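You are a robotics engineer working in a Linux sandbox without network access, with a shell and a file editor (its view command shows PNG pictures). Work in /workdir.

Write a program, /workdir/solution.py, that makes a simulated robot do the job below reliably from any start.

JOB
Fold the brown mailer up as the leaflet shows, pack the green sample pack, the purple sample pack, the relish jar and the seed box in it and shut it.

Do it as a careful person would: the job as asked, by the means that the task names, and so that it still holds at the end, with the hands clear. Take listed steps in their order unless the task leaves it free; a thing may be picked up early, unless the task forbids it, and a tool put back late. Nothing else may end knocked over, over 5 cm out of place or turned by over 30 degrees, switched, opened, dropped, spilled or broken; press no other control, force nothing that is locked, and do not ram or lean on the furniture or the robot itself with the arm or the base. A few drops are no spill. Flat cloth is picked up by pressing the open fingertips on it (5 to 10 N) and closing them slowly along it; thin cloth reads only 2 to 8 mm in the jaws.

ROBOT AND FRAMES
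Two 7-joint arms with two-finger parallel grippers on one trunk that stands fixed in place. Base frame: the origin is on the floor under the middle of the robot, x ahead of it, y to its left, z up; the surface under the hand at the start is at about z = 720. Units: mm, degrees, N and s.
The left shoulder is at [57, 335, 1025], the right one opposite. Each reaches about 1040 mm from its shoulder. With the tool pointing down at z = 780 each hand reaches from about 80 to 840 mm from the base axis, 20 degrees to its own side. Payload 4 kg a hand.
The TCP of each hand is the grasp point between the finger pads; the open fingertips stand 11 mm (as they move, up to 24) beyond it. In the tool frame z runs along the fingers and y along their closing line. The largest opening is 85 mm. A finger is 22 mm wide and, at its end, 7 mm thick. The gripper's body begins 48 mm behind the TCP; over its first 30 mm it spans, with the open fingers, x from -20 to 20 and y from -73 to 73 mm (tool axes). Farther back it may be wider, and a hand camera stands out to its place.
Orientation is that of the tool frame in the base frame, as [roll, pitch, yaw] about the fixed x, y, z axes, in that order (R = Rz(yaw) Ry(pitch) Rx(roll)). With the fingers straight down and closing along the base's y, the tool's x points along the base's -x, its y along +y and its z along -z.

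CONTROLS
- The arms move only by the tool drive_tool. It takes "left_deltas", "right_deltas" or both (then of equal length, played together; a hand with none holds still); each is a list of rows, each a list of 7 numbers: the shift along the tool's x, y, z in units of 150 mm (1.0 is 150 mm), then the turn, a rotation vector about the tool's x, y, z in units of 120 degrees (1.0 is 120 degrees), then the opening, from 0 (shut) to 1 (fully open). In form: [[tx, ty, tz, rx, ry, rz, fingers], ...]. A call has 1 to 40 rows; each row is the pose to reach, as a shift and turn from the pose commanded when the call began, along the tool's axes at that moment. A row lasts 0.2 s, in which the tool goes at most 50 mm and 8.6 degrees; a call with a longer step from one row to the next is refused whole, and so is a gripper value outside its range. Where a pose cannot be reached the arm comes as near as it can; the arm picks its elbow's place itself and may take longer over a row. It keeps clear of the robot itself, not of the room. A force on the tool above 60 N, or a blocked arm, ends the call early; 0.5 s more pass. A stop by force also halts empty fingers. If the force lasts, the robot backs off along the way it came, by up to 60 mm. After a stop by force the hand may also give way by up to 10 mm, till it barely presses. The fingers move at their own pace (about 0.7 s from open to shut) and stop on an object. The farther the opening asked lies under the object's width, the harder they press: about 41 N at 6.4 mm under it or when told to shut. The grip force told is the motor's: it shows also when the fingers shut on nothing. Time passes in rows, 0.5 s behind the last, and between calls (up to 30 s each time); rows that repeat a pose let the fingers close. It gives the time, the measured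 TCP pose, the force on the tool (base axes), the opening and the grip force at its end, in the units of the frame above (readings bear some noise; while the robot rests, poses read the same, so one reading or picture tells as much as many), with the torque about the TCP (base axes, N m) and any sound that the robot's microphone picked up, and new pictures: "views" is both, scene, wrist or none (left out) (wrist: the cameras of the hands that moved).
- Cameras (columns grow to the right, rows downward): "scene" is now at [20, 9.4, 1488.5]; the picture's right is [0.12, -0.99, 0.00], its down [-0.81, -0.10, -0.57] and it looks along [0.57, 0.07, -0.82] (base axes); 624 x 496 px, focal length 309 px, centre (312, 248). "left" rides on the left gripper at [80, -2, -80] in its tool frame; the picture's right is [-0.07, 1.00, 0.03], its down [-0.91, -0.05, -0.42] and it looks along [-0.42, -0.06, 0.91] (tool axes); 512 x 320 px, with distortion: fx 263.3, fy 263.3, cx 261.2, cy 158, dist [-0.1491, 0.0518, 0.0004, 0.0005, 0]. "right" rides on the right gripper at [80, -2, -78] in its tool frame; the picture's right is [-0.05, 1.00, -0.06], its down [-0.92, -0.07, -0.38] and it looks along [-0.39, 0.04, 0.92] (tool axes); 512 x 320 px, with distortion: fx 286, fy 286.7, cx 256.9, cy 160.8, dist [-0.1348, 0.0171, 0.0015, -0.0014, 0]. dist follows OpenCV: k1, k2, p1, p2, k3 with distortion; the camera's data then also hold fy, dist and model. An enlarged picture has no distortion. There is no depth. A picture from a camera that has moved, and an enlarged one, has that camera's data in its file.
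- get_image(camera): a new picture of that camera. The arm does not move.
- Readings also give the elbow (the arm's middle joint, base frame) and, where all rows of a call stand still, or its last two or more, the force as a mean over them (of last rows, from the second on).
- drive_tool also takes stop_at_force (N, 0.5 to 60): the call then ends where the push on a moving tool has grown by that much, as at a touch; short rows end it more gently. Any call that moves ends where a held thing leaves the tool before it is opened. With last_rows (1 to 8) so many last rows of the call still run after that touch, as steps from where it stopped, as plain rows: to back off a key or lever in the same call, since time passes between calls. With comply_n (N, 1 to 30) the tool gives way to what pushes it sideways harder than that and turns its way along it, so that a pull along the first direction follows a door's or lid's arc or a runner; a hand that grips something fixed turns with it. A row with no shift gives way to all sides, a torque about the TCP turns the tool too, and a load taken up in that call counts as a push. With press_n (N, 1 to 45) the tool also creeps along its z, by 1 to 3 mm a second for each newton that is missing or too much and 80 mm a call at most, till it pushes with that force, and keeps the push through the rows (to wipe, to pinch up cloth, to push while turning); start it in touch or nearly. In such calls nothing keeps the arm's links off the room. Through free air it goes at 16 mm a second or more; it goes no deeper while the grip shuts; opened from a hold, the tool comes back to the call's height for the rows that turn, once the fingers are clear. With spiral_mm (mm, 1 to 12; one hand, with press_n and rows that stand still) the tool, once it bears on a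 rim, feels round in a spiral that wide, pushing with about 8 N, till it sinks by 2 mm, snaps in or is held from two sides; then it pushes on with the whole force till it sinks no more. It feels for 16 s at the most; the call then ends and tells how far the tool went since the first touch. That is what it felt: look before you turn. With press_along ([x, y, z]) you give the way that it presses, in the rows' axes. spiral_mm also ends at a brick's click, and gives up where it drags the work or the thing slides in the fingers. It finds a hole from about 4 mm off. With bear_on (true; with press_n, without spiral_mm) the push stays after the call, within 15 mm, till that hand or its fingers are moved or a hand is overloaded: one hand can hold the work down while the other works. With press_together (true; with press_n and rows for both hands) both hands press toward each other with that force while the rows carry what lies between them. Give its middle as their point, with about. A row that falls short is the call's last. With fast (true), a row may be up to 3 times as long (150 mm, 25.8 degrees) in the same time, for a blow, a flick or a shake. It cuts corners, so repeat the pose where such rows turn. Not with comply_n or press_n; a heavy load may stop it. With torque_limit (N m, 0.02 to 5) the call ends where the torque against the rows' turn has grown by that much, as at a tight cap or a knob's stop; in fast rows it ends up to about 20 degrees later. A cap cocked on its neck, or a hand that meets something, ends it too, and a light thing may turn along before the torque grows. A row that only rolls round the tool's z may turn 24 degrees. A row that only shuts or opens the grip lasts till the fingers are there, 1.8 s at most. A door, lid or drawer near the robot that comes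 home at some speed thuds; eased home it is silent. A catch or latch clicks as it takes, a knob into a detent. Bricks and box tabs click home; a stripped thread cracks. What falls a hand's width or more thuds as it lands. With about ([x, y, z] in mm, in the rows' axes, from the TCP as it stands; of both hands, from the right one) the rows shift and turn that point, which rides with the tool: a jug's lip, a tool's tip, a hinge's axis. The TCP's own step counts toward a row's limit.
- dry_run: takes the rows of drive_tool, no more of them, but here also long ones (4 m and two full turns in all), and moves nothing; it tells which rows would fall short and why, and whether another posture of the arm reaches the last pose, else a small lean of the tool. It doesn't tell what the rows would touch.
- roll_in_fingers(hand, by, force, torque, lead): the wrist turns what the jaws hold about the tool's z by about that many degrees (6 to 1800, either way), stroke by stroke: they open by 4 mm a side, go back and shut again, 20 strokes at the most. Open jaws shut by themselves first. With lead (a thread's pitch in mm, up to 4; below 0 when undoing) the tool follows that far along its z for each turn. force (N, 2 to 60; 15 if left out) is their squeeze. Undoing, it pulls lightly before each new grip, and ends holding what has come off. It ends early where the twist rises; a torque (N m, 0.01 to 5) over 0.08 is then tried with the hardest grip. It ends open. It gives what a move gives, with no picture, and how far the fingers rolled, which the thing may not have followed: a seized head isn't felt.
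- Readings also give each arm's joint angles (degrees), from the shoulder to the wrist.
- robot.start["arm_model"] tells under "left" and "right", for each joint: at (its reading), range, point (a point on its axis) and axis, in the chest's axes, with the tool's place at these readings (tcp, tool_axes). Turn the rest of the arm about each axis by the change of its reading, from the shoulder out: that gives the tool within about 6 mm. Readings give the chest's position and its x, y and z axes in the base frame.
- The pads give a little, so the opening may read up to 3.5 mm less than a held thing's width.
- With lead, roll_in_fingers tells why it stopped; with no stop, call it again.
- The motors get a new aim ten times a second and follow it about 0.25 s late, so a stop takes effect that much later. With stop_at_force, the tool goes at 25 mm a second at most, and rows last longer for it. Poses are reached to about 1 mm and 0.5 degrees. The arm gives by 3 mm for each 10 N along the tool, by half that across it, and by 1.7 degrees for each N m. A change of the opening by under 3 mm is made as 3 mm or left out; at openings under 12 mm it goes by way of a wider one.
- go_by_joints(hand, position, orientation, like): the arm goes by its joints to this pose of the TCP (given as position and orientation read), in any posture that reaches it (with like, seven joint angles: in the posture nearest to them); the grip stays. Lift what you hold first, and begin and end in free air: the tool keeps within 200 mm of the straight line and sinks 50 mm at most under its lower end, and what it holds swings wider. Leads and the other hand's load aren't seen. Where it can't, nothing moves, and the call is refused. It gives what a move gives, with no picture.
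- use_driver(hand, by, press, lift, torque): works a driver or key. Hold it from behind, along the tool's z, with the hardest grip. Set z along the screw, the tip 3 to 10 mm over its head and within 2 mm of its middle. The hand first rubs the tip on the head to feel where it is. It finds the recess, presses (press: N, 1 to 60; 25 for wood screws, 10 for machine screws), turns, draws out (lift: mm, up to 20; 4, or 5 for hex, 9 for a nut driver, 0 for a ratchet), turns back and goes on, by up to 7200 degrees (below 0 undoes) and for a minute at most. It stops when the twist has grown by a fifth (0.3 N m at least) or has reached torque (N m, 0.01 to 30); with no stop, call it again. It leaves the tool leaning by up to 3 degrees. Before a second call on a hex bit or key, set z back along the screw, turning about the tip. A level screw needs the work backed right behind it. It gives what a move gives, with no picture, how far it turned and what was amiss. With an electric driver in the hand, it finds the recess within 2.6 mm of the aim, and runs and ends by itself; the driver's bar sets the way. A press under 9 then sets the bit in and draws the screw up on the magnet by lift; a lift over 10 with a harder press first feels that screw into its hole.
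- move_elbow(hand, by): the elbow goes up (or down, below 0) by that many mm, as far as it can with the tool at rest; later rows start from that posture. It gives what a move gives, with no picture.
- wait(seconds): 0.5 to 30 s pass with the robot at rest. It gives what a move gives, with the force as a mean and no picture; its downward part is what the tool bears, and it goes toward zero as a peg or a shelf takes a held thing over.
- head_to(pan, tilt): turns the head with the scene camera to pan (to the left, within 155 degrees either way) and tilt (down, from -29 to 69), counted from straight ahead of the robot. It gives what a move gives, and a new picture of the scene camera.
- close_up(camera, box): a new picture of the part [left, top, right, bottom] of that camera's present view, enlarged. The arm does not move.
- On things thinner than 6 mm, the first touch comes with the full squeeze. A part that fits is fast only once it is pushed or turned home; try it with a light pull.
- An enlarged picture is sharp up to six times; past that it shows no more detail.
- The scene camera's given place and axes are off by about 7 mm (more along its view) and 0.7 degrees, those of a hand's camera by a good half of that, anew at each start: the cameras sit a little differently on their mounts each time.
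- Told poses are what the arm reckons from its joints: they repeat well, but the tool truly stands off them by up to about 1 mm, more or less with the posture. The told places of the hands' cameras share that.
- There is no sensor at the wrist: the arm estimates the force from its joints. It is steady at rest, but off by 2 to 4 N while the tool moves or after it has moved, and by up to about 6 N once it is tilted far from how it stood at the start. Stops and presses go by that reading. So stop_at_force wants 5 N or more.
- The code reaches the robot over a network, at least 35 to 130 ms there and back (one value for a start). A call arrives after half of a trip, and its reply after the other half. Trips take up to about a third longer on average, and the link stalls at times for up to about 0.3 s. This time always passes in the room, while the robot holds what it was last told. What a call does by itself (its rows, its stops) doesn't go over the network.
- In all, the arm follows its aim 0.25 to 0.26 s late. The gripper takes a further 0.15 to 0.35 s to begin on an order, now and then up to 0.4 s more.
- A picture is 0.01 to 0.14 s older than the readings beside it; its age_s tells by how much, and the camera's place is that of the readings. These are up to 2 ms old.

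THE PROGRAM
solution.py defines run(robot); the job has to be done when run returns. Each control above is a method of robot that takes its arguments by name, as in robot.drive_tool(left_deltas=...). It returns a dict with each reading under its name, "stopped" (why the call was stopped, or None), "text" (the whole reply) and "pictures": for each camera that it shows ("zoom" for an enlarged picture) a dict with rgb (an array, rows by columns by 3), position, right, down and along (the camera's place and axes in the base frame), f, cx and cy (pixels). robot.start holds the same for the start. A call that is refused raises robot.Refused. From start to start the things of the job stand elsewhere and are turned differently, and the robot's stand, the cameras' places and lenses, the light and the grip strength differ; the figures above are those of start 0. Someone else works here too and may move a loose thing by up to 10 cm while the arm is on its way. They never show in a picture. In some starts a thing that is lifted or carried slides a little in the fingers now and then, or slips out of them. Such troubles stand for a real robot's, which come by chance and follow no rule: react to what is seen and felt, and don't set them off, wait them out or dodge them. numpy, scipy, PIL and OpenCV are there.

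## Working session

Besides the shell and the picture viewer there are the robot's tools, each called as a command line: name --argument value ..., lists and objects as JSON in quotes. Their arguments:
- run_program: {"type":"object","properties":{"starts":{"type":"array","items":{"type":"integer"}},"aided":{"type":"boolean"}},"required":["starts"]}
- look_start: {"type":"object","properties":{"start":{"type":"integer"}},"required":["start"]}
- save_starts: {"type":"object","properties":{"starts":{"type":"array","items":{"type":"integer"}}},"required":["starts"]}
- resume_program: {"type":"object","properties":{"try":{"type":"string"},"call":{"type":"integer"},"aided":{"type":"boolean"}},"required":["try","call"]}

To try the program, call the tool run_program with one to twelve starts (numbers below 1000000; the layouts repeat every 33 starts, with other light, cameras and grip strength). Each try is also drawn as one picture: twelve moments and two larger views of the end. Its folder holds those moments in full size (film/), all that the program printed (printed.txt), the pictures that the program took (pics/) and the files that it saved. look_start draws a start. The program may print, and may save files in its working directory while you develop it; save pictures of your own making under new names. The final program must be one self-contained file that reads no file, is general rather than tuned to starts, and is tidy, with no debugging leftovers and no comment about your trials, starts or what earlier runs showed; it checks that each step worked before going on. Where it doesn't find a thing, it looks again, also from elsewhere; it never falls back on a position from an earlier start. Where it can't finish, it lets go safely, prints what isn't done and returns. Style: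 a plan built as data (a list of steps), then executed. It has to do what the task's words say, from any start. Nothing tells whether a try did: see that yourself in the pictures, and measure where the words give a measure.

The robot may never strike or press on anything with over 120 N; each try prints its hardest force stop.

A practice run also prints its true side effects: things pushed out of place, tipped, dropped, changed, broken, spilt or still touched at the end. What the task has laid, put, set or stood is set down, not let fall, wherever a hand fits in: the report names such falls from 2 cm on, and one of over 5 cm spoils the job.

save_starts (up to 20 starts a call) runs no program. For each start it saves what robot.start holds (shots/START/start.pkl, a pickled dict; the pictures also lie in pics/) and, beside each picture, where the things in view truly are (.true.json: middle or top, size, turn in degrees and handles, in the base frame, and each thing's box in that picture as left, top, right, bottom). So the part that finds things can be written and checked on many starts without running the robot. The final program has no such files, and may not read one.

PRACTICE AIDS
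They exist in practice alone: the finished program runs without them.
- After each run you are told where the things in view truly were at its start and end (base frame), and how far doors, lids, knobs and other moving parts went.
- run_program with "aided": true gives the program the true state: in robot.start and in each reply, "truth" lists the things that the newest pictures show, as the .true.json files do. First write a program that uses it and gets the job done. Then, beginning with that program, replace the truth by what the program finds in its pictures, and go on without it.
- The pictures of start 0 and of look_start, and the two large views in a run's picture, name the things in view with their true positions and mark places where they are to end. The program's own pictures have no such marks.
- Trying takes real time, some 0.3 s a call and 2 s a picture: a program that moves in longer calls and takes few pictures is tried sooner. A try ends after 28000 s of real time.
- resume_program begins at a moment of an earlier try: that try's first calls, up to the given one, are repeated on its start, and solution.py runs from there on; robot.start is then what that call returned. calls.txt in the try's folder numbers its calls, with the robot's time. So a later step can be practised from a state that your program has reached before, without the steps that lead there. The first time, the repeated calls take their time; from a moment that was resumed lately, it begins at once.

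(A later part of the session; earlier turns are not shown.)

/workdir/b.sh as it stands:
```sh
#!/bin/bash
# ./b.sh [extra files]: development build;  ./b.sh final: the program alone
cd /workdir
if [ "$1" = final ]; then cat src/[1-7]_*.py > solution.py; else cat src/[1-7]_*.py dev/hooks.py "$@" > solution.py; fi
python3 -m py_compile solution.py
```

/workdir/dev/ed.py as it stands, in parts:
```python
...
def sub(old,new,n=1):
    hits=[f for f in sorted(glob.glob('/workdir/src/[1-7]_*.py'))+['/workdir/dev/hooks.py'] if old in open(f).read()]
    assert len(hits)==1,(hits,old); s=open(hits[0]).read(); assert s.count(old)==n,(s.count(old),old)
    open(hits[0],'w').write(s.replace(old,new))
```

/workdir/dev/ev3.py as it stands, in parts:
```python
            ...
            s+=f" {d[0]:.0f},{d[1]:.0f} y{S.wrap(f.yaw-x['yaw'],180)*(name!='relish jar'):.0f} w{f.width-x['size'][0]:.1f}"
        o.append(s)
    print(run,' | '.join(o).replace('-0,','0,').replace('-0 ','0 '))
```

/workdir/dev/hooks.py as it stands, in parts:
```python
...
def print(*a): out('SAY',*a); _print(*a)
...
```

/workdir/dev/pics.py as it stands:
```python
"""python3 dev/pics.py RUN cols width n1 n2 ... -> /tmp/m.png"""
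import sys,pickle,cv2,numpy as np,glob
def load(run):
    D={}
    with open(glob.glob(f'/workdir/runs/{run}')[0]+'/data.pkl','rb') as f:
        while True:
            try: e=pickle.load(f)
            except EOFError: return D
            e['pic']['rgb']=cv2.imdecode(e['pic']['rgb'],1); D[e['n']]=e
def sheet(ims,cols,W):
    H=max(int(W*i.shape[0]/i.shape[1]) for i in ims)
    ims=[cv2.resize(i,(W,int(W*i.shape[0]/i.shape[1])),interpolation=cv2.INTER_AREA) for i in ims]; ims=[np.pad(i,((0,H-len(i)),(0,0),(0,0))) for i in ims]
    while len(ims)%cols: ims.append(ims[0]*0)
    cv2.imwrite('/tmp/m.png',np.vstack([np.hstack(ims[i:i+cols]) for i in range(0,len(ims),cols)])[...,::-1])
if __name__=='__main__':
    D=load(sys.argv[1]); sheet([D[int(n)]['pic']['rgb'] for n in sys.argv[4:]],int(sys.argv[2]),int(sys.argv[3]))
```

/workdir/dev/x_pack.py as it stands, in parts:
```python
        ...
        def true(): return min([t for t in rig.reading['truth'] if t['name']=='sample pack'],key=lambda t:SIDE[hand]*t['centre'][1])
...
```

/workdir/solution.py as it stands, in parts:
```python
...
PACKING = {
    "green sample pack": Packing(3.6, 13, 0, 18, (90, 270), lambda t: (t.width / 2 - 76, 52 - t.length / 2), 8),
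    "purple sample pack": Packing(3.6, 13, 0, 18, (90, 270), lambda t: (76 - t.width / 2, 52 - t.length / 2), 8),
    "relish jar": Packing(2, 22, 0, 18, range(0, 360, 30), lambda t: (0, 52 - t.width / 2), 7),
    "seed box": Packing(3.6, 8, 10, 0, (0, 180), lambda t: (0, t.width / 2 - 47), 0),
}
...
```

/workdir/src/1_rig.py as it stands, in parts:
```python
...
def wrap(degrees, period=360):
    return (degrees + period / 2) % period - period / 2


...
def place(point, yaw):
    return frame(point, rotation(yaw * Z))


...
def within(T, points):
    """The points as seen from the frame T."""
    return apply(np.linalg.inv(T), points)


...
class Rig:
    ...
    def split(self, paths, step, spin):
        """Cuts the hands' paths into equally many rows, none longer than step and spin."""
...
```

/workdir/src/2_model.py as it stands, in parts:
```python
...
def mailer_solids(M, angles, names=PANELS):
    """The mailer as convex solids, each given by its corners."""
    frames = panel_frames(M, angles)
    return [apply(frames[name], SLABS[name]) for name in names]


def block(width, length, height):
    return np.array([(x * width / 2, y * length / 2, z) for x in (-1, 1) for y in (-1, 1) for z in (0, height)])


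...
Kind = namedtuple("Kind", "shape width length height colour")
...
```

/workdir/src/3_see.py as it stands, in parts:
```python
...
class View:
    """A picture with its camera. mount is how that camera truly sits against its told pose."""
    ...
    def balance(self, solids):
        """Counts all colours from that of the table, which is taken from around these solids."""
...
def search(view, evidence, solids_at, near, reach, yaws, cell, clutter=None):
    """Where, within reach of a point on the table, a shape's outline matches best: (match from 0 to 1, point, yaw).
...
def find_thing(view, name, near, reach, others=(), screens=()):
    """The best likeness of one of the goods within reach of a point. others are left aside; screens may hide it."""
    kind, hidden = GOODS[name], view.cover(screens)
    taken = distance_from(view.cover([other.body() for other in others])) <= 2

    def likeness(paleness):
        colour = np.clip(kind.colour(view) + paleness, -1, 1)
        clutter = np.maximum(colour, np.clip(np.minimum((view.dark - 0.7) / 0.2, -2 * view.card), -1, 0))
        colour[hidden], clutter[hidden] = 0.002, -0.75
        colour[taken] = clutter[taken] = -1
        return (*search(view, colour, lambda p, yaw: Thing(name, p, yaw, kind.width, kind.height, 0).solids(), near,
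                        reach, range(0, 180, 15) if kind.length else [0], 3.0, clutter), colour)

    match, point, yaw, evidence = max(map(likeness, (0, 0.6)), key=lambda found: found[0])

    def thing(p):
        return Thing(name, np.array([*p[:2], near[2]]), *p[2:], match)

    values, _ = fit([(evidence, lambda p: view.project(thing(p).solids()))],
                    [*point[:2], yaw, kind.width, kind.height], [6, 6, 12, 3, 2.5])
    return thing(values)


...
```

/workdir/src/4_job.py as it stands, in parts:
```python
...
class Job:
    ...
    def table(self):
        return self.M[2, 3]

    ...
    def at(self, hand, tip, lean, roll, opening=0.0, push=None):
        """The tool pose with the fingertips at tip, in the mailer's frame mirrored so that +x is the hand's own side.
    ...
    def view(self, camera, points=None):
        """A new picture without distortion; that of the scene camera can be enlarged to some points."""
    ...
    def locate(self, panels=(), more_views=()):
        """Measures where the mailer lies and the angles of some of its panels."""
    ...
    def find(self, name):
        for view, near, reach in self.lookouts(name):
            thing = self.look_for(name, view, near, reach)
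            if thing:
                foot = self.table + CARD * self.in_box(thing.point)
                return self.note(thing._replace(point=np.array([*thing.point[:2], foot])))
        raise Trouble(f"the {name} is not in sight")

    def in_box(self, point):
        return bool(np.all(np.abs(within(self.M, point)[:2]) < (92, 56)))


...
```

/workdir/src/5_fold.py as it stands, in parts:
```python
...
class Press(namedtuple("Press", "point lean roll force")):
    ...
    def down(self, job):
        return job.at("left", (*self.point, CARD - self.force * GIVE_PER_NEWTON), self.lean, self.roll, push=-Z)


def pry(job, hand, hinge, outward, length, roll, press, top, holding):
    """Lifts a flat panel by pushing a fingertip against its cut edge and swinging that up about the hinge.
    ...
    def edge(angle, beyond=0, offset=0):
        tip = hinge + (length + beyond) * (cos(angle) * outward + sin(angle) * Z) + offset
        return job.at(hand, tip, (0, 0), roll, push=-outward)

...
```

View /tmp/m.png

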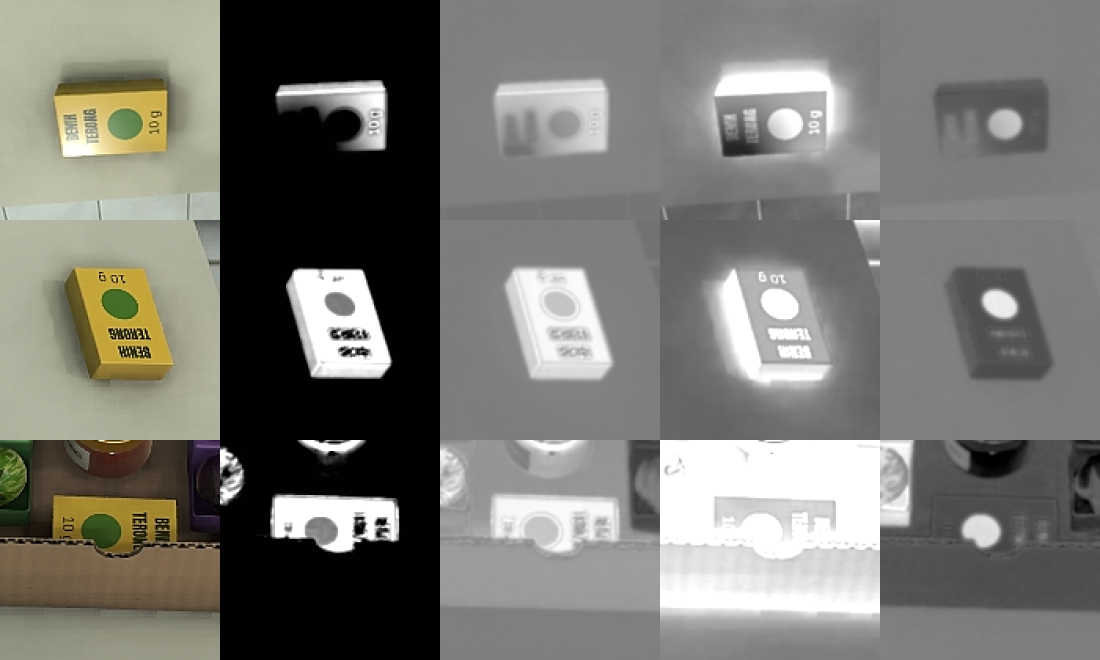

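```bash
cd /workdir && cat dev/ed.py && python3 - <<'EOF'
import sys; sys.path.insert(0,'dev')
from ed import sub
sub('''"seed box": Kind([block(1, 1.55, 1)], 40, 1.55, 18, lambda v: (v.yellow - 0.55) / 0.2),''','''"seed box": Kind([block(1, 1.55, 1)], 40, 1.55, 18, yellow),''')
sub('''

# A kind's shape is what''','''

def yellow(view):
    """Strongly yellow, or less so where a gleam makes it brighter than the table."""
    return (view.yellow * (1 + 6 * np.clip(-view.dark, 0, 0.4)) - 0.55) / 0.2


# A kind's shape is what''')
EOF
./b.sh final; nproc; (for r in 043_start8 043_start9 043_start19 043_start24 043_start26 043_start27 043_start4 043_start5 043_start6 041_start134 041_start17 041_start23 041_start3 041_start68; do echo $r; done) | xargs -P 8 -I{} python3 dev/ev3.py {} | cut -c1-700
```

```text
import glob
def sub(old,new,n=1):
    hits=[f for f in sorted(glob.glob('/workdir/src/[1-7]_*.py'))+['/workdir/dev/hooks.py'] if old in open(f).read()]
    assert len(hits)==1,(hits,old); s=open(hits[0]).read(); assert s.count(old)==n,(s.count(old),old)
    open(hits[0],'w').write(s.replace(old,new))
2
043_start4 9:greeS 0.85 1,1 y0 w0.6 | 10:purpS 0.89 0,0 y0 w0.9 | 11:reliS 0.90 -2,-2 y0 w-0.7 | 12:reliR 0.89 -1,-1 y0 w-0.8 | 13:reliS 0.92 -2,2 y0 w-0.7 | 14:seedS 0.80 -1,0 y0 w-0.7 | 15:seedR 0.79 -1,0 y0 w-0.4 | 16:seedS 0.77 1,1 y0 w-1.3 | 30:greeS 0.85 1,1 y0 w0.7 | 31:greeL 0.81 1,1 y0 w-0.5 | 33:greeS* 0.89 1,-2 y0 w0.6 | 34:purpS 0.90 0,0 y0 w1.1 | 35:purpL 0.85 -1,0 y0 w0.9 | 37:purpS* 0.85 0,1 y0 w1.5 | 38:reliS 0.93 -2,2 y0 w-0.7 | 39:reliR 0.89 0,1 y0 w-1.1 | 41:reliS* 0.89 0,0 y0 w0.8 | 42:seedS 0.79 1,1 y0 w-1.4 | 43:seedR 0.61 0,0 y0 w-0.7 | 45:seedS* 0.64 0,0 y0 w0.8
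043_start19 9:greeS 0.83 -1,0 y0 w-0.7 | 10:purpS 0.83 -2,0 y0 w-0.7 | 11:reliS 0.89 2,5 y0 w-1.2 | 12:reliL 0.85 0,1 y0 w-1.5 | 13:reliS 0.88 -1,4 y0 w-1.2 | 14:seedS 0.72 1,-1 y0 w-1.1 | 15:seedR 0.78 1,0 y-1 w0.3 | 16:seedS 0.72 1,-1 y0 w-0.6 | 30:greeS 0.82 -1,0 y0 w-0.7 | 31:greeR 0.72 0,-1 y-1 w-0.4 | 33:greeS* 0.74 0,0 y0 w-0.6 | 34:purpS 0.82 -2,-1 y0 w-0.7 | 35:purpL 0.78 0,0 y1 w0.4 | 41:purpS* 0.74 0,3 y0 w-1.2 | 42:reliS 0.87 -1,4 y0 w-1.2 | 43:reliL 0.86 0,3 y0 w-2.0 | 45:reliS 0.87 -1,4 y0 w-1.1 | 46:reliS 0.87 -1,4 y0 w-1.2 | 47:reliL 0.87 0,3 y0 w-2.0 | 49:reliS* 0.91 0,2 y0 w0.7 | 50:seedS 0.71 1,-1 y0 w-0.7 | 51:seedR 0.72 1,0 y0 w-0.4 | 53:seedS* 0.61 -1,0 y0 w0.8
043_start27 9:greeS 0.85 -1,2 y0 w0.0 | 10:purpS 0.90 2,-2 y1 w-1.1 | 11:purpL 0.84 0,0 y1 w-0.1 | 12:purpS 0.90 2,1 y0 w-0.8 | 13:reliS 0.90 -2,-2 y0 w-0.5 | 14:reliR 0.83 -1,0 y0 w-0.5 | 15:reliS 0.90 -2,3 y0 w0.1 | 16:seedS 0.73 0,-2 y0 w-0.6 | 17:seedR 0.83 0,-1 y0 w0.6 | 18:seedS 0.72 -2,2 y0 w-0.5 | 32:greeS 0.85 -1,2 y0 w-0.0 | 33:greeL 0.83 0,1 y0 w-0.1 | 35:greeS* 0.84 0,-1 y1 w-1.1 | 36:purpS 0.90 1,1 y0 w-0.8 | 37:purpL 0.87 0,0 y0 w0.1 | 39:purpS* 0.85 0,-1 y1 w0.0 | 40:reliS 0.94 -2,3 y0 w-0.0 | 41:reliR 0.90 -1,3 y0 w-0.7 | 43:reliS* 0.85 0,0 y0 w1.6 | 44:seedS 0.72 -2,2 y0 w-0.5 | 45:seedR 0.76 -1,1 y0 w0.2 | 47:seedS* 0.62 -2,0 y1 w0.8
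043_start26 9:greeS 0.87 1,0 y0 w-0.7 | 10:greeL 0.84 1,-2 y0 w-1.6 | 11:greeS 0.89 1,0 y0 w0.1 | 12:purpS 0.87 -1,0 y1 w-0.6 | 13:purpR 0.86 0,0 y1 w-0.9 | 14:purpS 0.86 0,2 y0 w-1.0 | 15:reliS 0.91 1,5 y0 w-1.0 | 16:seedS 0.79 1,0 y0 w-0.6 | 17:seedR 0.77 1,-1 y0 w-0.2 | 18:seedS 0.75 0,-1 y0 w-1.0 | 31:greeS 0.87 0,0 y0 w0.2 | 32:greeL 0.86 0,0 y0 w-0.7 | 34:greeS* 0.88 0,1 y0 w-0.6 | 35:purpS 0.88 0,2 y0 w-1.0 | 36:purpR 0.83 1,1 y-1 w-0.4 | 38:purpS* 0.84 1,1 y-1 w0.9 | 39:reliS 0.93 1,5 y0 w-1.7 | 40:reliL 0.92 -1,4 y0 w-2.2 | 42:reliS* 0.87 0,1 y0 w0.8 | 43:seedS 0.77 0,-1 y0 w-1.0 | 44:seedL 0.78 0,0 y0 w0.1 | 46:seedS* 0.59 0,0 y0 w1.5
043_start5 9:greeS 0.74 -1,2 y0 w-0.2 | 10:greeR 0.69 2,-2 y-1 w1.1 | 11:greeS 0.77 0,0 y0 w0.2 | 12:purpS 0.83 0,0 y0 w0.9 | 13:purpL 0.83 0,0 y-1 w0.4 | 14:purpS 0.85 1,0 y0 w0.1 | 15:reliS 0.78 1,0 y0 w-0.8 | 16:seedS 0.68 -1,0 y0 w-1.3 | 17:seedL 0.77 0,1 y0 w-0.5 | 19:seedS 0.67 -1,0 y0 w-1.2 | 20:seedL 0.77 0,1 y0 w-0.5 | 21:seedS 0.69 1,0 y0 w-1.2 | 39:greeS 0.77 0,-1 y0 w0.2 | 40:greeL 0.76 0,1 y1 w-0.0 | 42:greeS* 0.73 0,1 y0 w-0.9 | 43:purpS 0.86 0,1 y0 w-0.0 | 44:purpL 0.83 -1,0 y0 w0.8 | 46:purpS 0.85 -1,0 y0 w-0.3 | 50:purpS* 0.72 0,-1 y1 w3.2 | 51:reliS 0.76 1,-2 y0 w-1.1 | 52:reliL 0.78 2,-1 y0 w-1.0 | 54:reliS* 0.82 1,-1 y0 w0.4 | 55:seedS 0.70 2,0 y0 w-1.0 | 56:seedL 0.67 0,
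043_start8 9:greeS 0.76 -1,0 y0 w-0.6 | 10:greeR 0.68 0,1 y0 w-1.0 | 11:greeS 0.75 0,-1 y-1 w-1.1 | 12:purpS 0.83 0,1 y0 w-1.2 | 13:purpL 0.82 0,2 y0 w-0.4 | 14:purpS 0.82 -1,1 y0 w-0.6 | 15:reliS 0.73 2,1 y0 w-1.6 | 16:reliL 0.50 1,0 y0 w-1.8 | 17:reliS 0.70 -1,1 y0 w-1.6 | 18:seedS 0.66 0,0 y0 w-0.7 | 19:seedR 0.47 -1,1 y0 w-0.4 | 20:seedS 0.73 0,0 y0 w-0.6 | 33:greeS 0.74 0,-1 y-1 w-1.1 | 34:greeR 0.72 -2,-1 y-1 w-0.9 | 36:greeS* 0.67 0,1 y0 w-1.2 | 37:purpS 0.81 -2,1 y0 w-0.6 | 38:purpL 0.80 -1,0 y0 w-0.3 | 40:purpS* 0.81 0,0 y1 w0.2 | 41:reliS 0.69 -1,1 y0 w-1.6 | 42:reliL 0.70 1,0 y0 w-1.8 | 44:reliS* 0.74 0,0 y0 w-0.4 | 45:seedS 0.73 0,0 y0 w-0.7 | 46:seedR 0.42 0,0 y0 w-0.3 | 60:seed
043_start24 9:greeS 0.76 0,0 y0 w0.5 | 10:greeR 0.72 0,-1 y0 w-0.5 | 11:greeS 0.80 -1,1 y0 w-1.0 | 12:purpS 0.83 0,2 y0 w-0.3 | 13:reliS 0.80 -1,0 y0 w-1.6 | 14:reliL 0.77 1,0 y0 w-1.9 | 15:reliS 0.77 -1,-1 y0 w-1.7 | 16:seedS 0.80 -2,0 y-1 w-0.4 | 17:seedR 0.76 0,1 y0 w0.2 | 18:seedS 0.79 0,1 y0 w-0.5 | 32:greeS 0.79 -1,1 y0 w-1.0 | 33:greeR 0.78 0,0 y-1 w-0.4 | 35:greeS* 0.77 0,0 y0 w-0.7 | 36:purpS 0.83 0,2 y0 w-0.4 | 37:purpL 0.77 0,2 y-1 w0.3 | 39:purpS* 0.75 1,1 y0 w1.4 | 40:reliS 0.77 -1,-1 y0 w-1.6 | 41:reliL 0.78 -2,0 y0 w-2.1 | 43:reliS* 0.82 -2,0 y0 w-0.1 | 44:seedS 0.80 0,1 y0 w-0.5 | 45:seedR 0.80 -1,0 y0 w0.2 | 46:seedS 0.76 0,0 y0 w-1.5 | 47:seedR 0.83 2,0 y0 w0.4 | 49:seedS* 
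043_start9 9:greeS 0.79 0,0 y0 w0.7 | 10:greeR 0.74 0,1 y0 w-0.5 | 11:greeS 0.83 1,0 y-1 w-0.1 | 12:purpS 0.78 0,1 y0 w-0.1 | 13:reliS 0.85 0,-2 y0 w1.4 | 14:reliL 0.74 -1,0 y0 w0.3 | 15:reliS 0.81 2,0 y0 w1.4 | 16:seedS 0.78 1,0 y0 w-1.1 | 17:seedL 0.85 2,-1 y0 w-0.4 | 18:seedS 0.81 1,0 y0 w-0.8 | 31:greeS 0.82 1,1 y0 w-0.3 | 32:greeR 0.81 1,-2 y0 w0.5 | 34:greeS 0.82 0,0 y-1 w-0.2 | 36:greeR 0.81 0,-3 y-1 w0.4 | 46:greeS* 0.69 1,0 y1 w-1.2 | 47:purpS 0.76 0,0 y0 w-0.4 | 48:purpL 0.75 1,-1 y1 w0.6 | 50:purpS* 0.74 -1,0 y0 w1.0 | 51:reliS 0.82 1,0 y0 w0.7 | 52:reliL 0.83 1,1 y0 w0.9 | 54:reliS* 0.79 0,-1 y0 w2.6 | 55:seedS 0.79 1,0 y0 w-0.8 | 56:seedL 0.81 2,0 y0 w-0.2 | 58:seedS* 0.61 1,1 y
043_start6 9:greeS 0.81 1,-1 y0 w-1.2 | 10:greeL 0.77 0,0 y0 w-0.7 | 12:greeS 0.83 1,-1 y0 w-1.2 | 13:greeR 0.80 0,0 y0 w-0.8 | 14:greeS 0.82 0,-1 y0 w-1.2 | 15:purpS 0.86 0,0 y0 w-0.8 | 16:reliS 0.92 2,0 y0 w-1.8 | 17:reliL 0.58 0,0 y0 w-2.4 | 18:reliS 0.91 -1,2 y0 w-1.8 | 19:seedS 0.73 -1,0 y0 w-0.8 | 20:seedR 0.71 -2,0 y0 w0.2 | 21:seedS 0.72 0,1 y0 w-0.2 | 35:greeS 0.84 0,0 y0 w-1.2 | 36:greeR 0.77 0,1 y-1 w-0.2 | 38:greeS* 0.83 -1,-3 y0 w-0.2 | 39:purpS 0.86 0,0 y0 w-0.8 | 40:purpL 0.83 1,0 y0 w-0.3 | 42:purpS* 0.87 0,2 y0 w0.1 | 43:reliS 0.92 -1,2 y0 w-1.7 | 44:reliL 0.89 -2,2 y0 w-2.7 | 46:reliS* 0.90 -1,2 y0 w-0.3 | 47:seedS 0.71 0,1 y0 w-0.3 | 48:seedL 0.68 0,0 y0 w0.2 | 49:seedS 0.
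041_start3 9:greeS 0.79 -1,-1 y0 w-1.5 | 10:greeL 0.74 1,-1 y0 w-1.3 | 11:greeS 0.78 1,-1 y0 w-0.8 | 12:purpS 0.82 1,0 y0 w-1.1 | 13:reliS 0.79 0,-1 y0 w0.0 | 14:reliR 0.81 0,0 y0 w-0.0 | 15:reliS 0.80 -1,0 y0 w-0.3 | 16:seedS 0.77 -1,0 y0 w-1.0 | 17:seedR 0.73 -1,0 y0 w-0.7 | 18:seedS 0.77 -1,1 y0 w-1.3 | 34:greeS 0.78 1,-1 y0 w-0.9 | 35:greeL 0.76 0,0 y-1 w-0.8 | 37:greeS* 0.76 0,-1 y0 w-0.5 | 38:purpS 0.81 1,0 y0 w-1.1 | 39:purpL 0.78 0,2 y0 w0.7 | 41:purpS* 0.82 0,3 y0 w0.7 | 42:reliS 0.81 -1,0 y0 w-0.2 | 43:reliR 0.84 2,0 y0 w0.2 | 45:reliS* 0.85 1,-2 y0 w1.8 | 46:seedS 0.77 -1,1 y0 w-1.3 | 47:seedR 0.76 -1,-1 y0 w-0.5 | 49:seedS* 0.64 0,0 y0 w1.6
041_start17 9:greeS 0.70 0,0 y-1 w-0.9 | 10:greeL 0.67 -2,0 y-1 w-1.4 | 11:greeS 0.70 0,0 y0 w-1.2 | 12:purpS 0.79 0,1 y1 w-1.0 | 13:purpL 0.78 1,2 y0 w0.2 | 15:purpS 0.75 2,0 y0 w-1.5 | 17:purpS 0.74 2,3 y0 w-3.1 | 18:reliS 0.93 3,3 y0 w-1.8 | 19:seedS 0.82 0,2 y0 w-0.6 | 20:seedR 0.80 1,1 y0 w-0.3 | 21:seedS 0.82 -1,1 y0 w-1.1 | 34:greeS 0.71 0,0 y0 w-1.2 | 35:greeL 0.74 0,0 y0 w-1.0 | 37:greeS* 0.64 0,0 y0 w-1.3 | 38:purpS 0.73 2,3 y1 w-3.1 | 39:purpR 0.73 3,0 y0 w-1.6 | 41:purpS* 0.70 0,0 y0 w-1.5 | 42:reliS 0.93 3,3 y0 w-1.9 | 43:reliL 0.89 1,3 y0 w-3.3 | 45:reliS* 0.90 2,1 y0 w-1.1 | 46:seedS 0.81 -1,1 y0 w-1.2 | 47:seedR 0.79 1,0 y0 w-0.1 | 49:seedS* 0.60 0,0 y0 w1.6 | 50:seedS* 0.61 
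041_start68 9:greeS 0.74 0,0 y0 w-0.9 | 10:greeR 0.65 -2,1 y1 w-1.1 | 11:greeS 0.75 1,-1 y0 w-1.0 | 12:purpS 0.83 1,0 y0 w-1.0 | 13:purpL 0.77 -1,0 y0 w-0.1 | 14:purpS 0.84 -1,1 y0 w-0.5 | 15:reliS 0.81 1,1 y0 w-0.7 | 16:seedS 0.68 0,0 y0 w-0.8 | 17:seedR 0.69 0,0 y-1 w-0.3 | 18:seedS 0.69 0,-1 y0 w-1.0 | 31:greeS 0.74 1,-1 y0 w-1.0 | 32:greeR 0.69 1,0 y0 w-0.5 | 34:greeS* 0.67 0,1 y0 w-0.8 | 35:purpS 0.83 -1,1 y0 w-0.5 | 36:purpL 0.78 -1,0 y-2 w1.7 | 38:purpS* 0.78 0,1 y0 w1.1 | 39:reliS 0.81 1,1 y0 w-0.8 | 40:reliL 0.81 0,0 y0 w-1.4 | 42:reliS* 0.83 0,0 y0 w0.7 | 43:seedS 0.70 0,-1 y0 w-1.1 | 44:seedR 0.56 0,-1 y0 w-0.9 | 46:seedS* 0.59 1,0 y0 w1.3
041_start134 9:greeS 0.79 -2,1 y0 w-0.9 | 10:greeR 0.72 -1,-1 y0 w-0.8 | 11:greeS 0.82 1,2 y1 w-0.9 | 12:purpS 0.80 0,-1 y0 w-1.1 | 13:purpL 0.74 -1,0 y0 w-0.1 | 14:purpS 0.81 0,-1 y0 w-0.7 | 15:reliS 0.85 0,-1 y0 w-0.4 | 16:seedS 0.70 2,-1 y0 w-0.8 | 17:seedR 0.71 -2,0 y-1 w-0.0 | 18:seedS 0.69 2,-2 y-1 w-0.8 | 19:seedS 0.69 2,-2 y0 w-0.8 | 20:seedR 0.70 -1,0 y-1 w-0.2 | 21:seedS 0.73 2,-1 y0 w-1.0 | 42:greeS 0.80 1,2 y0 w-1.0 | 43:greeR 0.77 1,0 y0 w-0.0 | 45:greeS* 0.69 0,0 y0 w-1.8 | 46:purpS 0.82 1,-1 y0 w-0.8 | 47:purpL 0.75 0,0 y-2 w1.5 | 49:purpS* 0.79 -2,1 y0 w0.9 | 50:reliS 0.85 0,-1 y0 w-0.5 | 51:reliL 0.83 -1,0 y0 w-0.6 | 53:reliS* 0.87 -1,-1 y0 w1.3 | 54:seedS 0.73 2,-1 y0 w-1.0
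041_start23 9:greeS 0.76 1,-1 y0 w-0.9 | 10:greeR 0.71 0,0 y0 w-1.4 | 12:purpS 0.81 1,0 y0 w-1.0 | 13:purpL 0.75 -1,0 y0 w-0.0 | 15:reliS 0.91 1,2 y0 w-2.1 | 16:seedS 0.80 1,-1 y0 w-0.5 | 17:seedR 0.77 0,0 y0 w-0.4 | 18:seedS 0.81 -2,0 y0 w-1.3 | 31:greeS 0.76 -1,-1 y0 w-0.7 | 32:greeR 0.75 0,1 y0 w-0.4 | 34:greeS* 0.72 1,1 y0 w-0.4 | 35:purpS 0.81 1,0 y0 w-0.9 | 36:purpL 0.75 0,0 y0 w-0.2 | 38:purpS 0.81 2,0 y0 w-0.9 | 39:purpS 0.81 2,0 y0 w-0.9 | 40:purpL 0.74 1,0 y1 w-0.4 | 50:purpS 0.81 2,0 y-1 w-0.9 | 52:purpL 0.74 0,0 y0 w-0.4 | 53:purpS 0.78 1,1 y0 w-0.5 | 54:purpL 0.75 1,2 y-1 w-0.2 | 56:purpS* 0.75 0,0 y0 w1.0 | 57:reliS 0.95 1,3 y0 w-1.3 | 58:reliL 0.91 1,4 y0 w-3.3 | 60:reliS* 0.9
```

```bash
cd /workdir && python3 - <<'EOF'
import sys; sys.path.insert(0,'dev')
from ed import sub
sub('''    match, point, yaw, evidence = max(map(likeness, (0, 0.6)), key=lambda found: found[0])
''','''    # A gleam can pale a thing very much; where its place is known, so faint a colour will do.
    match, point, yaw, evidence = max(map(likeness, (0, 0.6) if max(reach) > 50 else (0, 0.6, 1.3)),
                                      key=lambda found: found[0])
''')
s=open('dev/ev3.py').read()
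s=s.replace("        o.append(s)\n","        if f.match<(0.55 if job.in_box(f.point) else 0.66) or (T and (np.abs(d[:2]).max()>3.5+2*(name=='relish jar') or abs(f.width-x['size'][0])>1.9+1.5*(name=='relish jar'))): o.append(s)\n")
s=s.replace("    print(run,","    if o: print(run,")
open('dev/ev3.py','w').write(s)
EOF
./b.sh final; (for r in 043_start8 043_start9 043_start19 043_start24 043_start26 043_start27 043_start4 043_start5 043_start6 041_start134 041_start17 041_start23 041_start3 041_start68; do echo $r; done) | xargs -P 2 -I{} python3 dev/ev3.py {} | cut -c1-400
```

```text
043_start8 16:reliL 0.63 1,0 y0 w-0.6 | 19:seedR 0.64 -1,1 y0 w0.6 | 46:seedR 0.56 0,0 y0 w0.5
043_start5 50:purpS* 0.72 0,-1 y1 w3.2
043_start6 49:seedS 0.65 1,1 y0 w-0.9
041_start134 47:purpL 0.79 0,-1 y-3 w2.1
041_start17 17:purpS 0.74 2,3 y0 w-3.1 | 38:purpS 0.73 2,3 y1 w-3.1
041_start68 10:greeR 0.65 -2,1 y1 w-1.1 | 36:purpL 0.82 -1,-1 y-2 w2.0
```

```bash
cd /workdir && python3 - <<'EOF'
import sys; sys.path.insert(0,'dev')
from ed import sub
sub('''    # A gleam can pale a thing very much; where its place is known, so faint a colour will do.
    match, point, yaw, evidence = max(map(likeness, (0, 0.6) if max(reach) > 50 else (0, 0.6, 1.3)),
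                                      key=lambda found: found[0])
''','''    # A gleam can pale a thing very much; where its place is known, even a faint colour will do.
    found = {paleness: likeness(paleness) for paleness in ((0, 0.6) if max(reach) > 50 else (0, 0.6, 1.3))}
    match, point, yaw, evidence = found[max(found, key=lambda paleness: found[paleness][0] - 0.04 * paleness ** 2)]
''')
EOF
./b.sh final; ls runs | grep 035 | tr '\n' ' '; ls shots | tr '\n' ' '; cat dev/fake.py | head -50
```

```text
035_start18 035_start20 035_start27 035_start3 035_start7 035_start9 0 1 10 11 12 127 13 14 15 16 160 17 18 19 2 20 21 22 23 24 25 26 27 28 29 3 30 31 32 35 4 45 5 6 61 68 7 78 8 9 94 """kinematic stand-in for the robot: reports joint margins and clearances per call"""
import sys, pickle, inspect, numpy as np
from scipy.spatial.transform import Rotation as R
from scipy.spatial import cKDTree
sys.path.insert(0,'/workdir')
import solution as S
AB={'left':'L','right':'R','back':'b','front':'f','wall':'W','ear':'E','outer':'o','inner':'i','top':'t','lid':'lid','wing':'Wg','tuck':'tuck','flap':''}
SHOW='TB'
st=pickle.load(open('/workdir/shots/2/start.pkl','rb'))
def box(x0,x1,y0,y1,d0,d1,s=5):
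    g=[np.linspace(a,b,max(2,int(abs(b-a)/s)+1)) for a,b in ((x0,x1),(y0,y1),(d0,d1))]
    P=np.stack(np.meshgrid(*g,indexing='ij'),-1); m=np.ones(P.shape[:3],bool); m[1:-1,1:-1,1:-1]=False
    return P[m]
def cyl(r,d0,d1): return np.array([(r*np.cos(a),r*np.sin(a),d) for d in np.arange(d0,d1,8) for a in np.linspace(0,6.28,28)])
_c={}
def cloud(o):
    o=round(o/3)*3
    if o in _c: return _c[o]
    b=S.tip_reach(0)-S.tip_reach(o); h=o/2
    tip=[box(-11,11,h,h+6.5,b,b+6,3),box(-11,11,h,h+12.5,b+8,b+37,4)]
    body=[box(-13 if d<60 else -17,13 if d<60 else 17,h if d<70 else 0,np.interp(d,(38+b,46+b,85),(h+12.5,h+30,62)),d,d+1) for d in np.arange(40+b,86,4)]
    body+=[box(-20,20,0,np.interp(d,(90,125),(62,40)),d,d+1,8) for d in range(90,125,8)]
    mir=lambda L:np.vstack(L+[p*[1,-1,1] for p in L])
    body=np.vstack([mir(body),box(-55,-20,-18,18,107,150,8),box(62,97,-13,13,105,140,7),box(20,70,-13,13,125,150,8),cyl(38,125,170),cyl(46,170,380),box(0,80,-48,48,165,195,10)])
    _c[o]=[p*[1,1,-1]+[0,0,S.tip_reach(0)] for p in (mir(tip),body)]
    return _c[o]
def panel_gap(name,T,P):
    q=S.apply(np.linalg.inv(T),P); o=np.array(S.PANELS[name][3],float); e=np.roll(o,-1,0)-o
    n=np.c_[e[:,1],-e[:,0]]/np.linalg.norm(e,axis=1)[:,None]*np.sign((o[:,0]*e[:,1]-o[:,1]*e[:,0]).sum())
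    a=(q[:,:2]@n.T-(o*n).sum(1)).max(1); b=abs(q[:,2]-1.5)-1.5
    return np.hypot(np.maximum(a,0),np.maximum(b,0)).min()
class Arm:
    def __init__(s,m):
        s.at=np.array(m['at']); s.p=np.array(m['point'])+[0,0,1025]; s.a=np.array(m['axis']); s.lim=np.array(m['range'])
        s.T=S.frame(np.array(m['tcp'])+[0,0,1025],R.from_matrix(np.array(m['tool_axes']).T).as_matrix()); s.q=s.at.copy()
    def fk(s):
        T=np.eye(4); P=[];A=[]
        for p,a,d in zip(s.p,s.a,s.q-s.at):
            P.append(S.apply(T,p)); A.append(T[:3,:3]@a); r=S.rotation(S.unit(a)*d); T=T@S.frame(p-r@p,r)
        return T@s.T,np.array(P),np.array(A)
    def ik(s,G,n=6):
        for _ in range(n):
            T,P,A=s.fk(); e=np.r_[(G-T)[:3,3]/300,R.from_matrix(G[:3,:3]@T[:3,:3].T).as_rotvec()]
            if abs(e).max()<2e-3: break
            J=np.c_[np.cross(A,T[:3,3]-P)/300,A].T
            s.q=s.q+np.clip(np.degrees(J.T@np.linalg.solve(J@J.T+1e-3*np.eye(6),e)),-15,15); s.q[3]=max(s.q[3],2)
        s.G=G
class Fake:
    class Refused(Exception): pass
    def __init__(s):
```

```bash
cd /workdir && python3 - <<'EOF'
import sys; sys.path.insert(0,'dev')
from ed import sub
sub("def pry(job, hand, hinge, outward, length, roll, press, top, holding):","def pry(job, hand, hinge, outward, length, roll, press, top, holding, lean=0):")
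sub("return job.at(hand, tip, (0, 0), roll, push=-outward)","return job.at(hand, tip, (lean, 0), roll, push=-outward)")
sub("edge(0, 10, 80 * Z)","edge(0, 10, 70 * Z)")
sub('''51.3, 0, 18, 54, press.down(job))''','''51.3, 0, 18, 54, press.down(job), lean=10)''')
sub('''    job.locate()
    return int(name not in job.stowed) if job.in_box(job.find(name).point) else math.inf
''','''    job.locate()
    thing = job.find(name)
    off = np.abs(within(job.M, thing.point)[:2] - PACKING[name].slot(thing))
    return int(off[0] > 14 or off[1] > thing.length / 3) if job.in_box(thing.point) else math.inf
''')
sub("    job.stowed.add(name)\n","")
sub("self.things, self.widths, self.locked, self.stowed, self.retries = {}, {}, set(), set(), 0","self.things, self.widths, self.locked, self.retries = {}, {}, set(), 0")
EOF
./b.sh final; cat > dev/seek.py <<'EOF'
import sys,pickle,json,glob,numpy as np
sys.path.insert(0,'/workdir'); import solution as S
o=[]
for d in sorted(glob.glob('/workdir/shots/*'),key=lambda d:int(d.split('/')[-1])):
    st=pickle.load(open(d+'/start.pkl','rb')); T=json.load(open(glob.glob(d+'/pics/*scene.true.json')[0]))
    T=T if isinstance(T,list) else T.get('things',T)
    tm=[t for t in T if t['name']=='brown mailer'][0]
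    v=S.View(st['pictures']['scene'],'scene',np.zeros(6)).balance(S.mailer_solids(S.place((600,0,720),0),S.FLAT))
    m,p,y=S.search(v,v.card,lambda p,yaw:S.mailer_solids(S.place(p,yaw),S.FLAT),(600,0,720),(300,420),range(0,360,4),5.0)
    o.append(f"{d.split('/')[-1]}:{m:.2f}/{np.linalg.norm(p[:2]-tm['centre'][:2]):.0f}/{S.wrap(y-tm['yaw']):.0f}")
print(*o)
EOF
python3 dev/seek.py; cat dev/smoke.py | head -30
```

```text
0:0.87/7/-1 1:0.92/16/-1 2:0.88/9/-2 3:0.87/26/-2 4:0.87/14/2 5:0.92/8/1 6:0.89/10/1 7:0.90/7/-2 8:0.88/12/1 9:0.77/13/0 10:0.84/17/-2 11:0.91/7/-1 12:0.89/7/0 13:0.92/8/-1 14:0.90/16/-2 15:0.91/2/-1 16:0.89/7/-1 17:0.88/12/1 18:0.91/13/0 19:0.89/20/-1 20:0.89/9/1 21:0.93/3/0 22:0.83/6/-3 23:0.92/8/-1 24:0.93/11/1 25:0.92/6/1 26:0.92/3/1 27:0.92/5/-1 28:0.90/16/-1 29:0.92/3/-1 30:0.90/20/0 31:0.87/7/-2 32:0.90/22/-2 35:0.89/9/-2 45:0.90/10/0 61:0.88/23/-1 68:0.89/11/2 78:0.90/11/0 94:0.88/16/-1 127:0.89/3/-1 160:0.89/14/-1
"""runs the development build against a stand-in that replays the pictures of run 035, to catch plain errors"""
import sys,os; sys.path.insert(0,'/workdir/dev')
from fake import *; from off import dec
import fake; fake.SHOW=''
D=pickle.load(open('/workdir/runs/035_start9/data.pkl','rb')); T={}
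for e in D: T.setdefault(e['tag'],[]).append(e)
Q=T['base']+T['cal0']+T['cal1']+T['blank']
class F(Fake):
    def head_to(s,**k): return s.reply()
    def close_up(s,camera,box):
        e=Q.pop(0) if Q else T['all'][0]; return {**s.reply(),'pictures':{'zoom':dec(e['pic'])},'truth':e['truth']}
    def drive_tool(s,**k):
        for h in S.HANDS:
            if h+'_deltas' in k:
                r=np.array(k[h+'_deltas'][-1]); a=s.arm[h]; a.G=a.G@S.frame(r[:3]*150,R.from_rotvec(r[3:6]*120,degrees=True).as_matrix()); s.open[h]=r[6]*85
                if k.get('stop_at_force')==6: a.G[2,3]=T['cal0'][0]['table']+3+S.tip_reach(0); return {**s.reply(),'stopped':'as much as was asked'}
        return s.reply()
os.makedirs('/tmp/sm',exist_ok=True); os.chdir('/tmp/sm'); os.system('rm -f *'); f=F(); job=S.Job(f)
S.PLAN[:]=[x._replace(tries=1) for x in S.PLAN]
for st_ in S.PLAN: S.carry_out(job,st_)
```

```bash
cd /workdir && ./b.sh && timeout 500 python3 dev/smoke.py 2>&1 | tail -12 | cut -c1-150; grep -c CRASH /tmp/sm/log.txt
```

```text
After trying to roll the right inner wall in: the mailer's shape is not the expected one
After trying to pack the green sample pack: the mailer's shape is not the expected one
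After trying to pack the purple sample pack: the mailer's shape is not the expected one
After trying to pack the relish jar: the mailer's shape is not the expected one
After trying to pack the seed box: the mailer's shape is not the expected one
After trying to fold the left wing of the lid: the mailer's shape is not the expected one
After trying to fold the right wing of the lid: the mailer's shape is not the expected one
After trying to tuck the flap in and shut the lid: the mailer is not in sight
0
```

run_program --starts '[1,5,19,10,11,12,13,14,15,16,21,22]' --aided true

```text
start 1: the program ran to its end; ended at 824 s after 396 calls; force stops 0; side effects: none; picture: runs/049_start1/film.png
truly, at the start (base frame, mm): brown mailer middle [629.0, -22.0, 713.0], turned 69.0 degrees; sample pack middle [577.0, 424.0, 729.0], turned -66.0 degrees; brown mailer inside top [625.0, -21.0, 715.0], turned 69.0 degrees; sample pack middle [472.0, -258.0, 729.0], turned 12.0 degrees; relish jar middle [720.0, 327.0, 729.0], turned 43.0 degrees; seed box middle [849.0, -246.0, 720.0], turned 132.0 degrees; brown mailer left inner wall middle [559.0, -201.0, 713.0], turned to 0.0 degrees (shut 90.0, open 0.0); brown mailer left wall top middle [571.0, -171.0, 713.0], turned to 0.0 degrees (shut 90.0, open 0.0); brown mailer left back ear middle [507.0, -103.0, 713.0], turned to 0.0 degrees (shut 90.0, open 0.0); brown mailer left outer wall middle [582.0, -141.0, 713.0], turned to -0.0 degrees (shut 90.0, open 0.0); brown mailer left lid wing middle [431.0, -61.0, 713.0], turned to 0.0 degrees (shut 90.0, open 0.0); brown mailer left front ear middle [664.0, -164.0, 713.0], turned to -0.0 degrees (shut 90.0, open 0.0); brown mailer right lid wing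 middle [509.0, 141.0, 713.0], turned to 0.0 degrees (shut 90.0, open 0.0); brown mailer back wall middle [549.0, 9.0, 713.0], turned to -0.0 degrees (shut 90.0, open 0.0); brown mailer right back ear middle [594.0, 120.0, 713.0], turned to 0.0 degrees (shut 90.0, open 0.0); brown mailer lid middle [471.0, 39.0, 713.0], turned to -0.0 degrees (shut 90.0, open 0.0)
truly, at the end (base frame, mm): brown mailer middle [488.0, 26.0, 713.0], turned -92.0 degrees; sample pack middle [509.0, 80.0, 732.0], turned -93.0 degrees; brown mailer inside top [492.0, 26.0, 715.0], turned -92.0 degrees; sample pack middle [506.0, -30.0, 732.0], turned 90.0 degrees; relish jar middle [520.0, 25.0, 732.0], turned -20.0 degrees; seed box middle [464.0, 28.0, 723.0], turned -2.0 degrees; brown mailer left wall top middle [490.0, 122.0, 771.0], turned to 92.8 degrees (shut 90.0, open 0.0); spray bottle middle [524.0, 598.0, 847.0], turned 10.0 degrees; brown mailer left front ear middle [458.0, 122.0, 741.0], turned to 89.5 degrees (shut 90.0, open 0.0); brown mailer left outer wall middle [490.0, 125.0, 743.0], turned to 89.5 degrees (shut 90.0, open 0.0); brown mailer left lid wing middle [491.0, 111.0, 748.0], turned to 96.5 degrees (shut 90.0, open 0.0); brown mailer left inner wall middle [490.0, 118.0, 742.0], turned to 86.5 degrees (shut 90.0, open 0.0); brown mailer right wall top middle [485.0, -69.0, 771.0], turned to 93.0 degrees (shut 90.0, open 0.0); brown mailer left back ear middle [521.0, 121.0, 741.0], turned to 89.5 degrees (shut 90.0, open 0.0); brown mailer right front ear middle [453.0, -68.0, 741.0], turned to 89.5 degrees (shut 90.0, open 0.0); brown mailer right outer wall middle [485.0, -72.0, 743.0], turned to 89.5 degrees (shut 90.0, open 0.0)
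truly, parts that move: brown mailer left inner wall turns from 90 (shut) to 0 (open) degrees: 0 at the start, 0 to 112.3 on the way, 86.5 at the end; brown mailer left wall top turns from 90 (shut) to 0 (open) degrees: 0 at the start, 0 to 95.4 on the way, 92.8 at the end; brown mailer left back ear turns from 90 (shut) to 0 (open) degrees: 0 at the start, -31.2 to 155.2 on the way, 89.5 at the end; brown mailer left outer wall turns from 90 (shut) to 0 (open) degrees: -0 at the start, -0.1 to 91 on the way, 89.5 at the end; brown mailer left lid wing turns from 90 (shut) to 0 (open) degrees: 0 at the start, -0.6 to 165.7 on the way, 96.5 at the end; brown mailer left front ear turns from 90 (shut) to 0 (open) degrees: -0 at the start, -65.9 to 172 on the way, 89.5 at the end; brown mailer right lid wing turns from 90 (shut) to 0 (open) degrees: 0 at the start, -0.9 to 168.3 on the way, 98.7 at the end; brown mailer back wall turns from 90 (shut) to 0 (open) degrees: -0 at the start, -0.1 to 149.4 on the way, 91 at the end
Trying to clear the seed box out of the way: the seed box is no longer where it was
The mailer is folded, packed and shut.

start 5: the program ran to its end; ended at 840 s after 421 calls; force stops 0; side effects: none; picture: runs/049_start5/film.png
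truly, at the start (base frame, mm): brown mailer middle [664.0, 113.0, 716.0], turned 115.0 degrees; sample pack middle [411.0, -166.0, 731.0], turned 42.0 degrees; brown mailer inside top [661.0, 112.0, 717.0], turned 115.0 degrees; sample pack middle [476.0, 320.0, 731.0], turned 131.0 degrees; relish jar middle [661.0, 426.0, 733.0], turned 81.0 degrees; seed box middle [544.0, -177.0, 723.0], turned -3.0 degrees; brown mailer left lid wing middle [557.0, -58.0, 716.0], turned to 0.0 degrees (shut 90.0, open 0.0); brown mailer left back ear middle [640.0, -31.0, 716.0], turned to 0.0 degrees (shut 90.0, open 0.0); brown mailer tuck flap middle [439.0, 6.0, 716.0], turned to -0.0 degrees (shut 90.0, open 0.0); brown mailer lid middle [511.0, 41.0, 716.0], turned to -0.0 degrees (shut 90.0, open 0.0); brown mailer back wall middle [587.0, 77.0, 716.0], turned to -0.0 degrees (shut 90.0, open 0.0); brown mailer left wall top middle [733.0, -31.0, 716.0], turned to 0.0 degrees (shut 90.0, open 0.0); brown mailer left outer wall middle [719.0, -2.0, 716.0], turned to -0.0 degrees (shut 90.0, open 0.0); brown mailer left inner wall middle [747.0, -60.0, 716.0], turned to 0.0 degrees (shut 90.0, open 0.0); brown mailer right back ear middle [537.0, 185.0, 716.0], turned to 0.0 degrees (shut 90.0, open 0.0); brown mailer right inner wall middle [582.0, 286.0, 716.0], turned to 0.0 degrees (shut 90.0, open 0.0)
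truly, at the end (base frame, mm): brown mailer middle [507.0, -42.0, 716.0], turned -92.0 degrees; sample pack middle [526.0, 12.0, 734.0], turned -96.0 degrees; brown mailer inside top [511.0, -42.0, 717.0], turned -92.0 degrees; sample pack middle [521.0, -97.0, 734.0], turned 92.0 degrees; relish jar middle [536.0, -43.0, 736.0], turned 19.0 degrees; seed box middle [479.0, -41.0, 726.0], turned 178.0 degrees; spray bottle middle [331.0, 455.0, 849.0], turned -12.0 degrees; brown mailer right wall top middle [503.0, -137.0, 774.0], turned to 92.8 degrees (shut 90.0, open 0.0); brown mailer right front ear middle [471.0, -136.0, 744.0], turned to 89.5 degrees (shut 90.0, open 0.0); brown mailer right outer wall middle [502.0, -140.0, 745.0], turned to 89.5 degrees (shut 90.0, open 0.0); brown mailer right lid wing middle [504.0, -126.0, 751.0], turned to 98.3 degrees (shut 90.0, open 0.0); brown mailer right inner wall middle [503.0, -133.0, 745.0], turned to 86.4 degrees (shut 90.0, open 0.0); brown mailer right back ear middle [534.0, -138.0, 743.0], turned to 89.5 degrees (shut 90.0, open 0.0); brown mailer left wall top middle [511.0, 53.0, 774.0], turned to 92.7 degrees (shut 90.0, open 0.0); brown mailer lid middle [507.0, -42.0, 772.0], turned to 91.5 degrees (shut 90.0, open 0.0)
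truly, parts that move: brown mailer left lid wing turns from 90 (shut) to 0 (open) degrees: 0 at the start, -0.4 to 165.1 on the way, 97.1 at the end; brown mailer left back ear turns from 90 (shut) to 0 (open) degrees: 0 at the start, -41.1 to 153.7 on the way, 89.5 at the end; brown mailer tuck flap turns from 90 (shut) to 0 (open) degrees: -0 at the start, -0 to 103.9 on the way, 88 at the end; brown mailer lid turns from 90 (shut) to 0 (open) degrees: -0 at the start, -4.5 to 91.5 on the way, 91.5 at the end; brown mailer back wall turns from 90 (shut) to 0 (open) degrees: -0 at the start, -0 to 151.7 on the way, 90.9 at the end; brown mailer left wall top turns from 90 (shut) to 0 (open) degrees: 0 at the start, 0 to 94.1 on the way, 92.7 at the end; brown mailer left outer wall turns from 90 (shut) to 0 (open) degrees: -0 at the start, -0.1 to 91 on the way, 89.5 at the end; brown mailer left inner wall turns from 90 (shut) to 0 (open) degrees: 0 at the start, 0 to 110.8 on the way, 86.6 at the end
Trying to pack the green sample pack: the fingers found no green sample pack
The mailer is folded, packed and shut.

start 19: the program ran to its end; ended at 821 s after 436 calls; force stops 0; side effects: none; picture: runs/049_start19/film.png
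truly, at the start (base frame, mm): brown mailer middle [643.0, -26.0, 718.0], turned 61.0 degrees; sample pack middle [597.0, -409.0, 734.0], turned -5.0 degrees; brown mailer inside top [640.0, -24.0, 720.0], turned 61.0 degrees; sample pack middle [619.0, 294.0, 734.0], turned 75.0 degrees; relish jar middle [900.0, 223.0, 733.0], turned 147.0 degrees; seed box middle [784.0, -176.0, 725.0], turned -68.0 degrees; brown mailer tuck flap middle [426.0, 96.0, 718.0], turned to -0.0 degrees (shut 90.0, open 0.0); brown mailer left inner wall middle [550.0, -193.0, 718.0], turned to 0.0 degrees (shut 90.0, open 0.0); brown mailer lid middle [496.0, 57.0, 718.0], turned to -0.0 degrees (shut 90.0, open 0.0); brown mailer right lid wing middle [548.0, 152.0, 718.0], turned to 0.0 degrees (shut 90.0, open 0.0); brown mailer left wall top middle [565.0, -165.0, 718.0], turned to 0.0 degrees (shut 90.0, open 0.0); brown mailer left outer wall middle [581.0, -137.0, 718.0], turned to -0.0 degrees (shut 90.0, open 0.0); brown mailer left back ear middle [511.0, -89.0, 718.0], turned to 0.0 degrees (shut 90.0, open 0.0); brown mailer left lid wing middle [442.0, -37.0, 718.0], turned to 0.0 degrees (shut 90.0, open 0.0); brown mailer back wall middle [569.0, 16.0, 718.0], turned to -0.0 degrees (shut 90.0, open 0.0); brown mailer right back ear middle [629.0, 120.0, 718.0], turned to 0.0 degrees (shut 90.0, open 0.0)
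truly, at the end (base frame, mm): brown mailer middle [564.0, 119.0, 718.0], turned -110.0 degrees; sample pack middle [600.0, 166.0, 737.0], turned 67.0 degrees; brown mailer inside top [568.0, 118.0, 720.0], turned -110.0 degrees; sample pack middle [562.0, 59.0, 737.0], turned 72.0 degrees; relish jar middle [593.0, 108.0, 736.0], turned 66.0 degrees; seed box middle [538.0, 128.0, 728.0], turned -20.0 degrees; brown mailer tuck flap middle [603.0, 104.0, 907.0], turned to 32.5 degrees (shut 90.0, open 0.0); brown mailer left lid wing middle [654.0, 201.0, 832.0], turned to 1.3 degrees (shut 90.0, open 0.0); brown mailer left wall top middle [597.0, 208.0, 776.0], turned to 92.7 degrees (shut 90.0, open 0.0); brown mailer left front ear middle [567.0, 219.0, 746.0], turned to 89.5 degrees (shut 90.0, open 0.0); brown mailer front wall middle [511.0, 139.0, 747.0], turned to 90.1 degrees (shut 90.0, open 0.0); brown mailer lid middle [617.0, 99.0, 831.0], turned to 0.5 degrees (shut 90.0, open 0.0); brown mailer left outer wall middle [598.0, 211.0, 747.0], turned to 89.5 degrees (shut 90.0, open 0.0); brown mailer left inner wall middle [596.0, 205.0, 747.0], turned to 86.6 degrees (shut 90.0, open 0.0); keeper bar middle [474.0, 524.0, 721.0], turned -18.0 degrees; brown mailer left back ear middle [627.0, 197.0, 746.0], turned to 89.5 degrees (shut 90.0, open 0.0)
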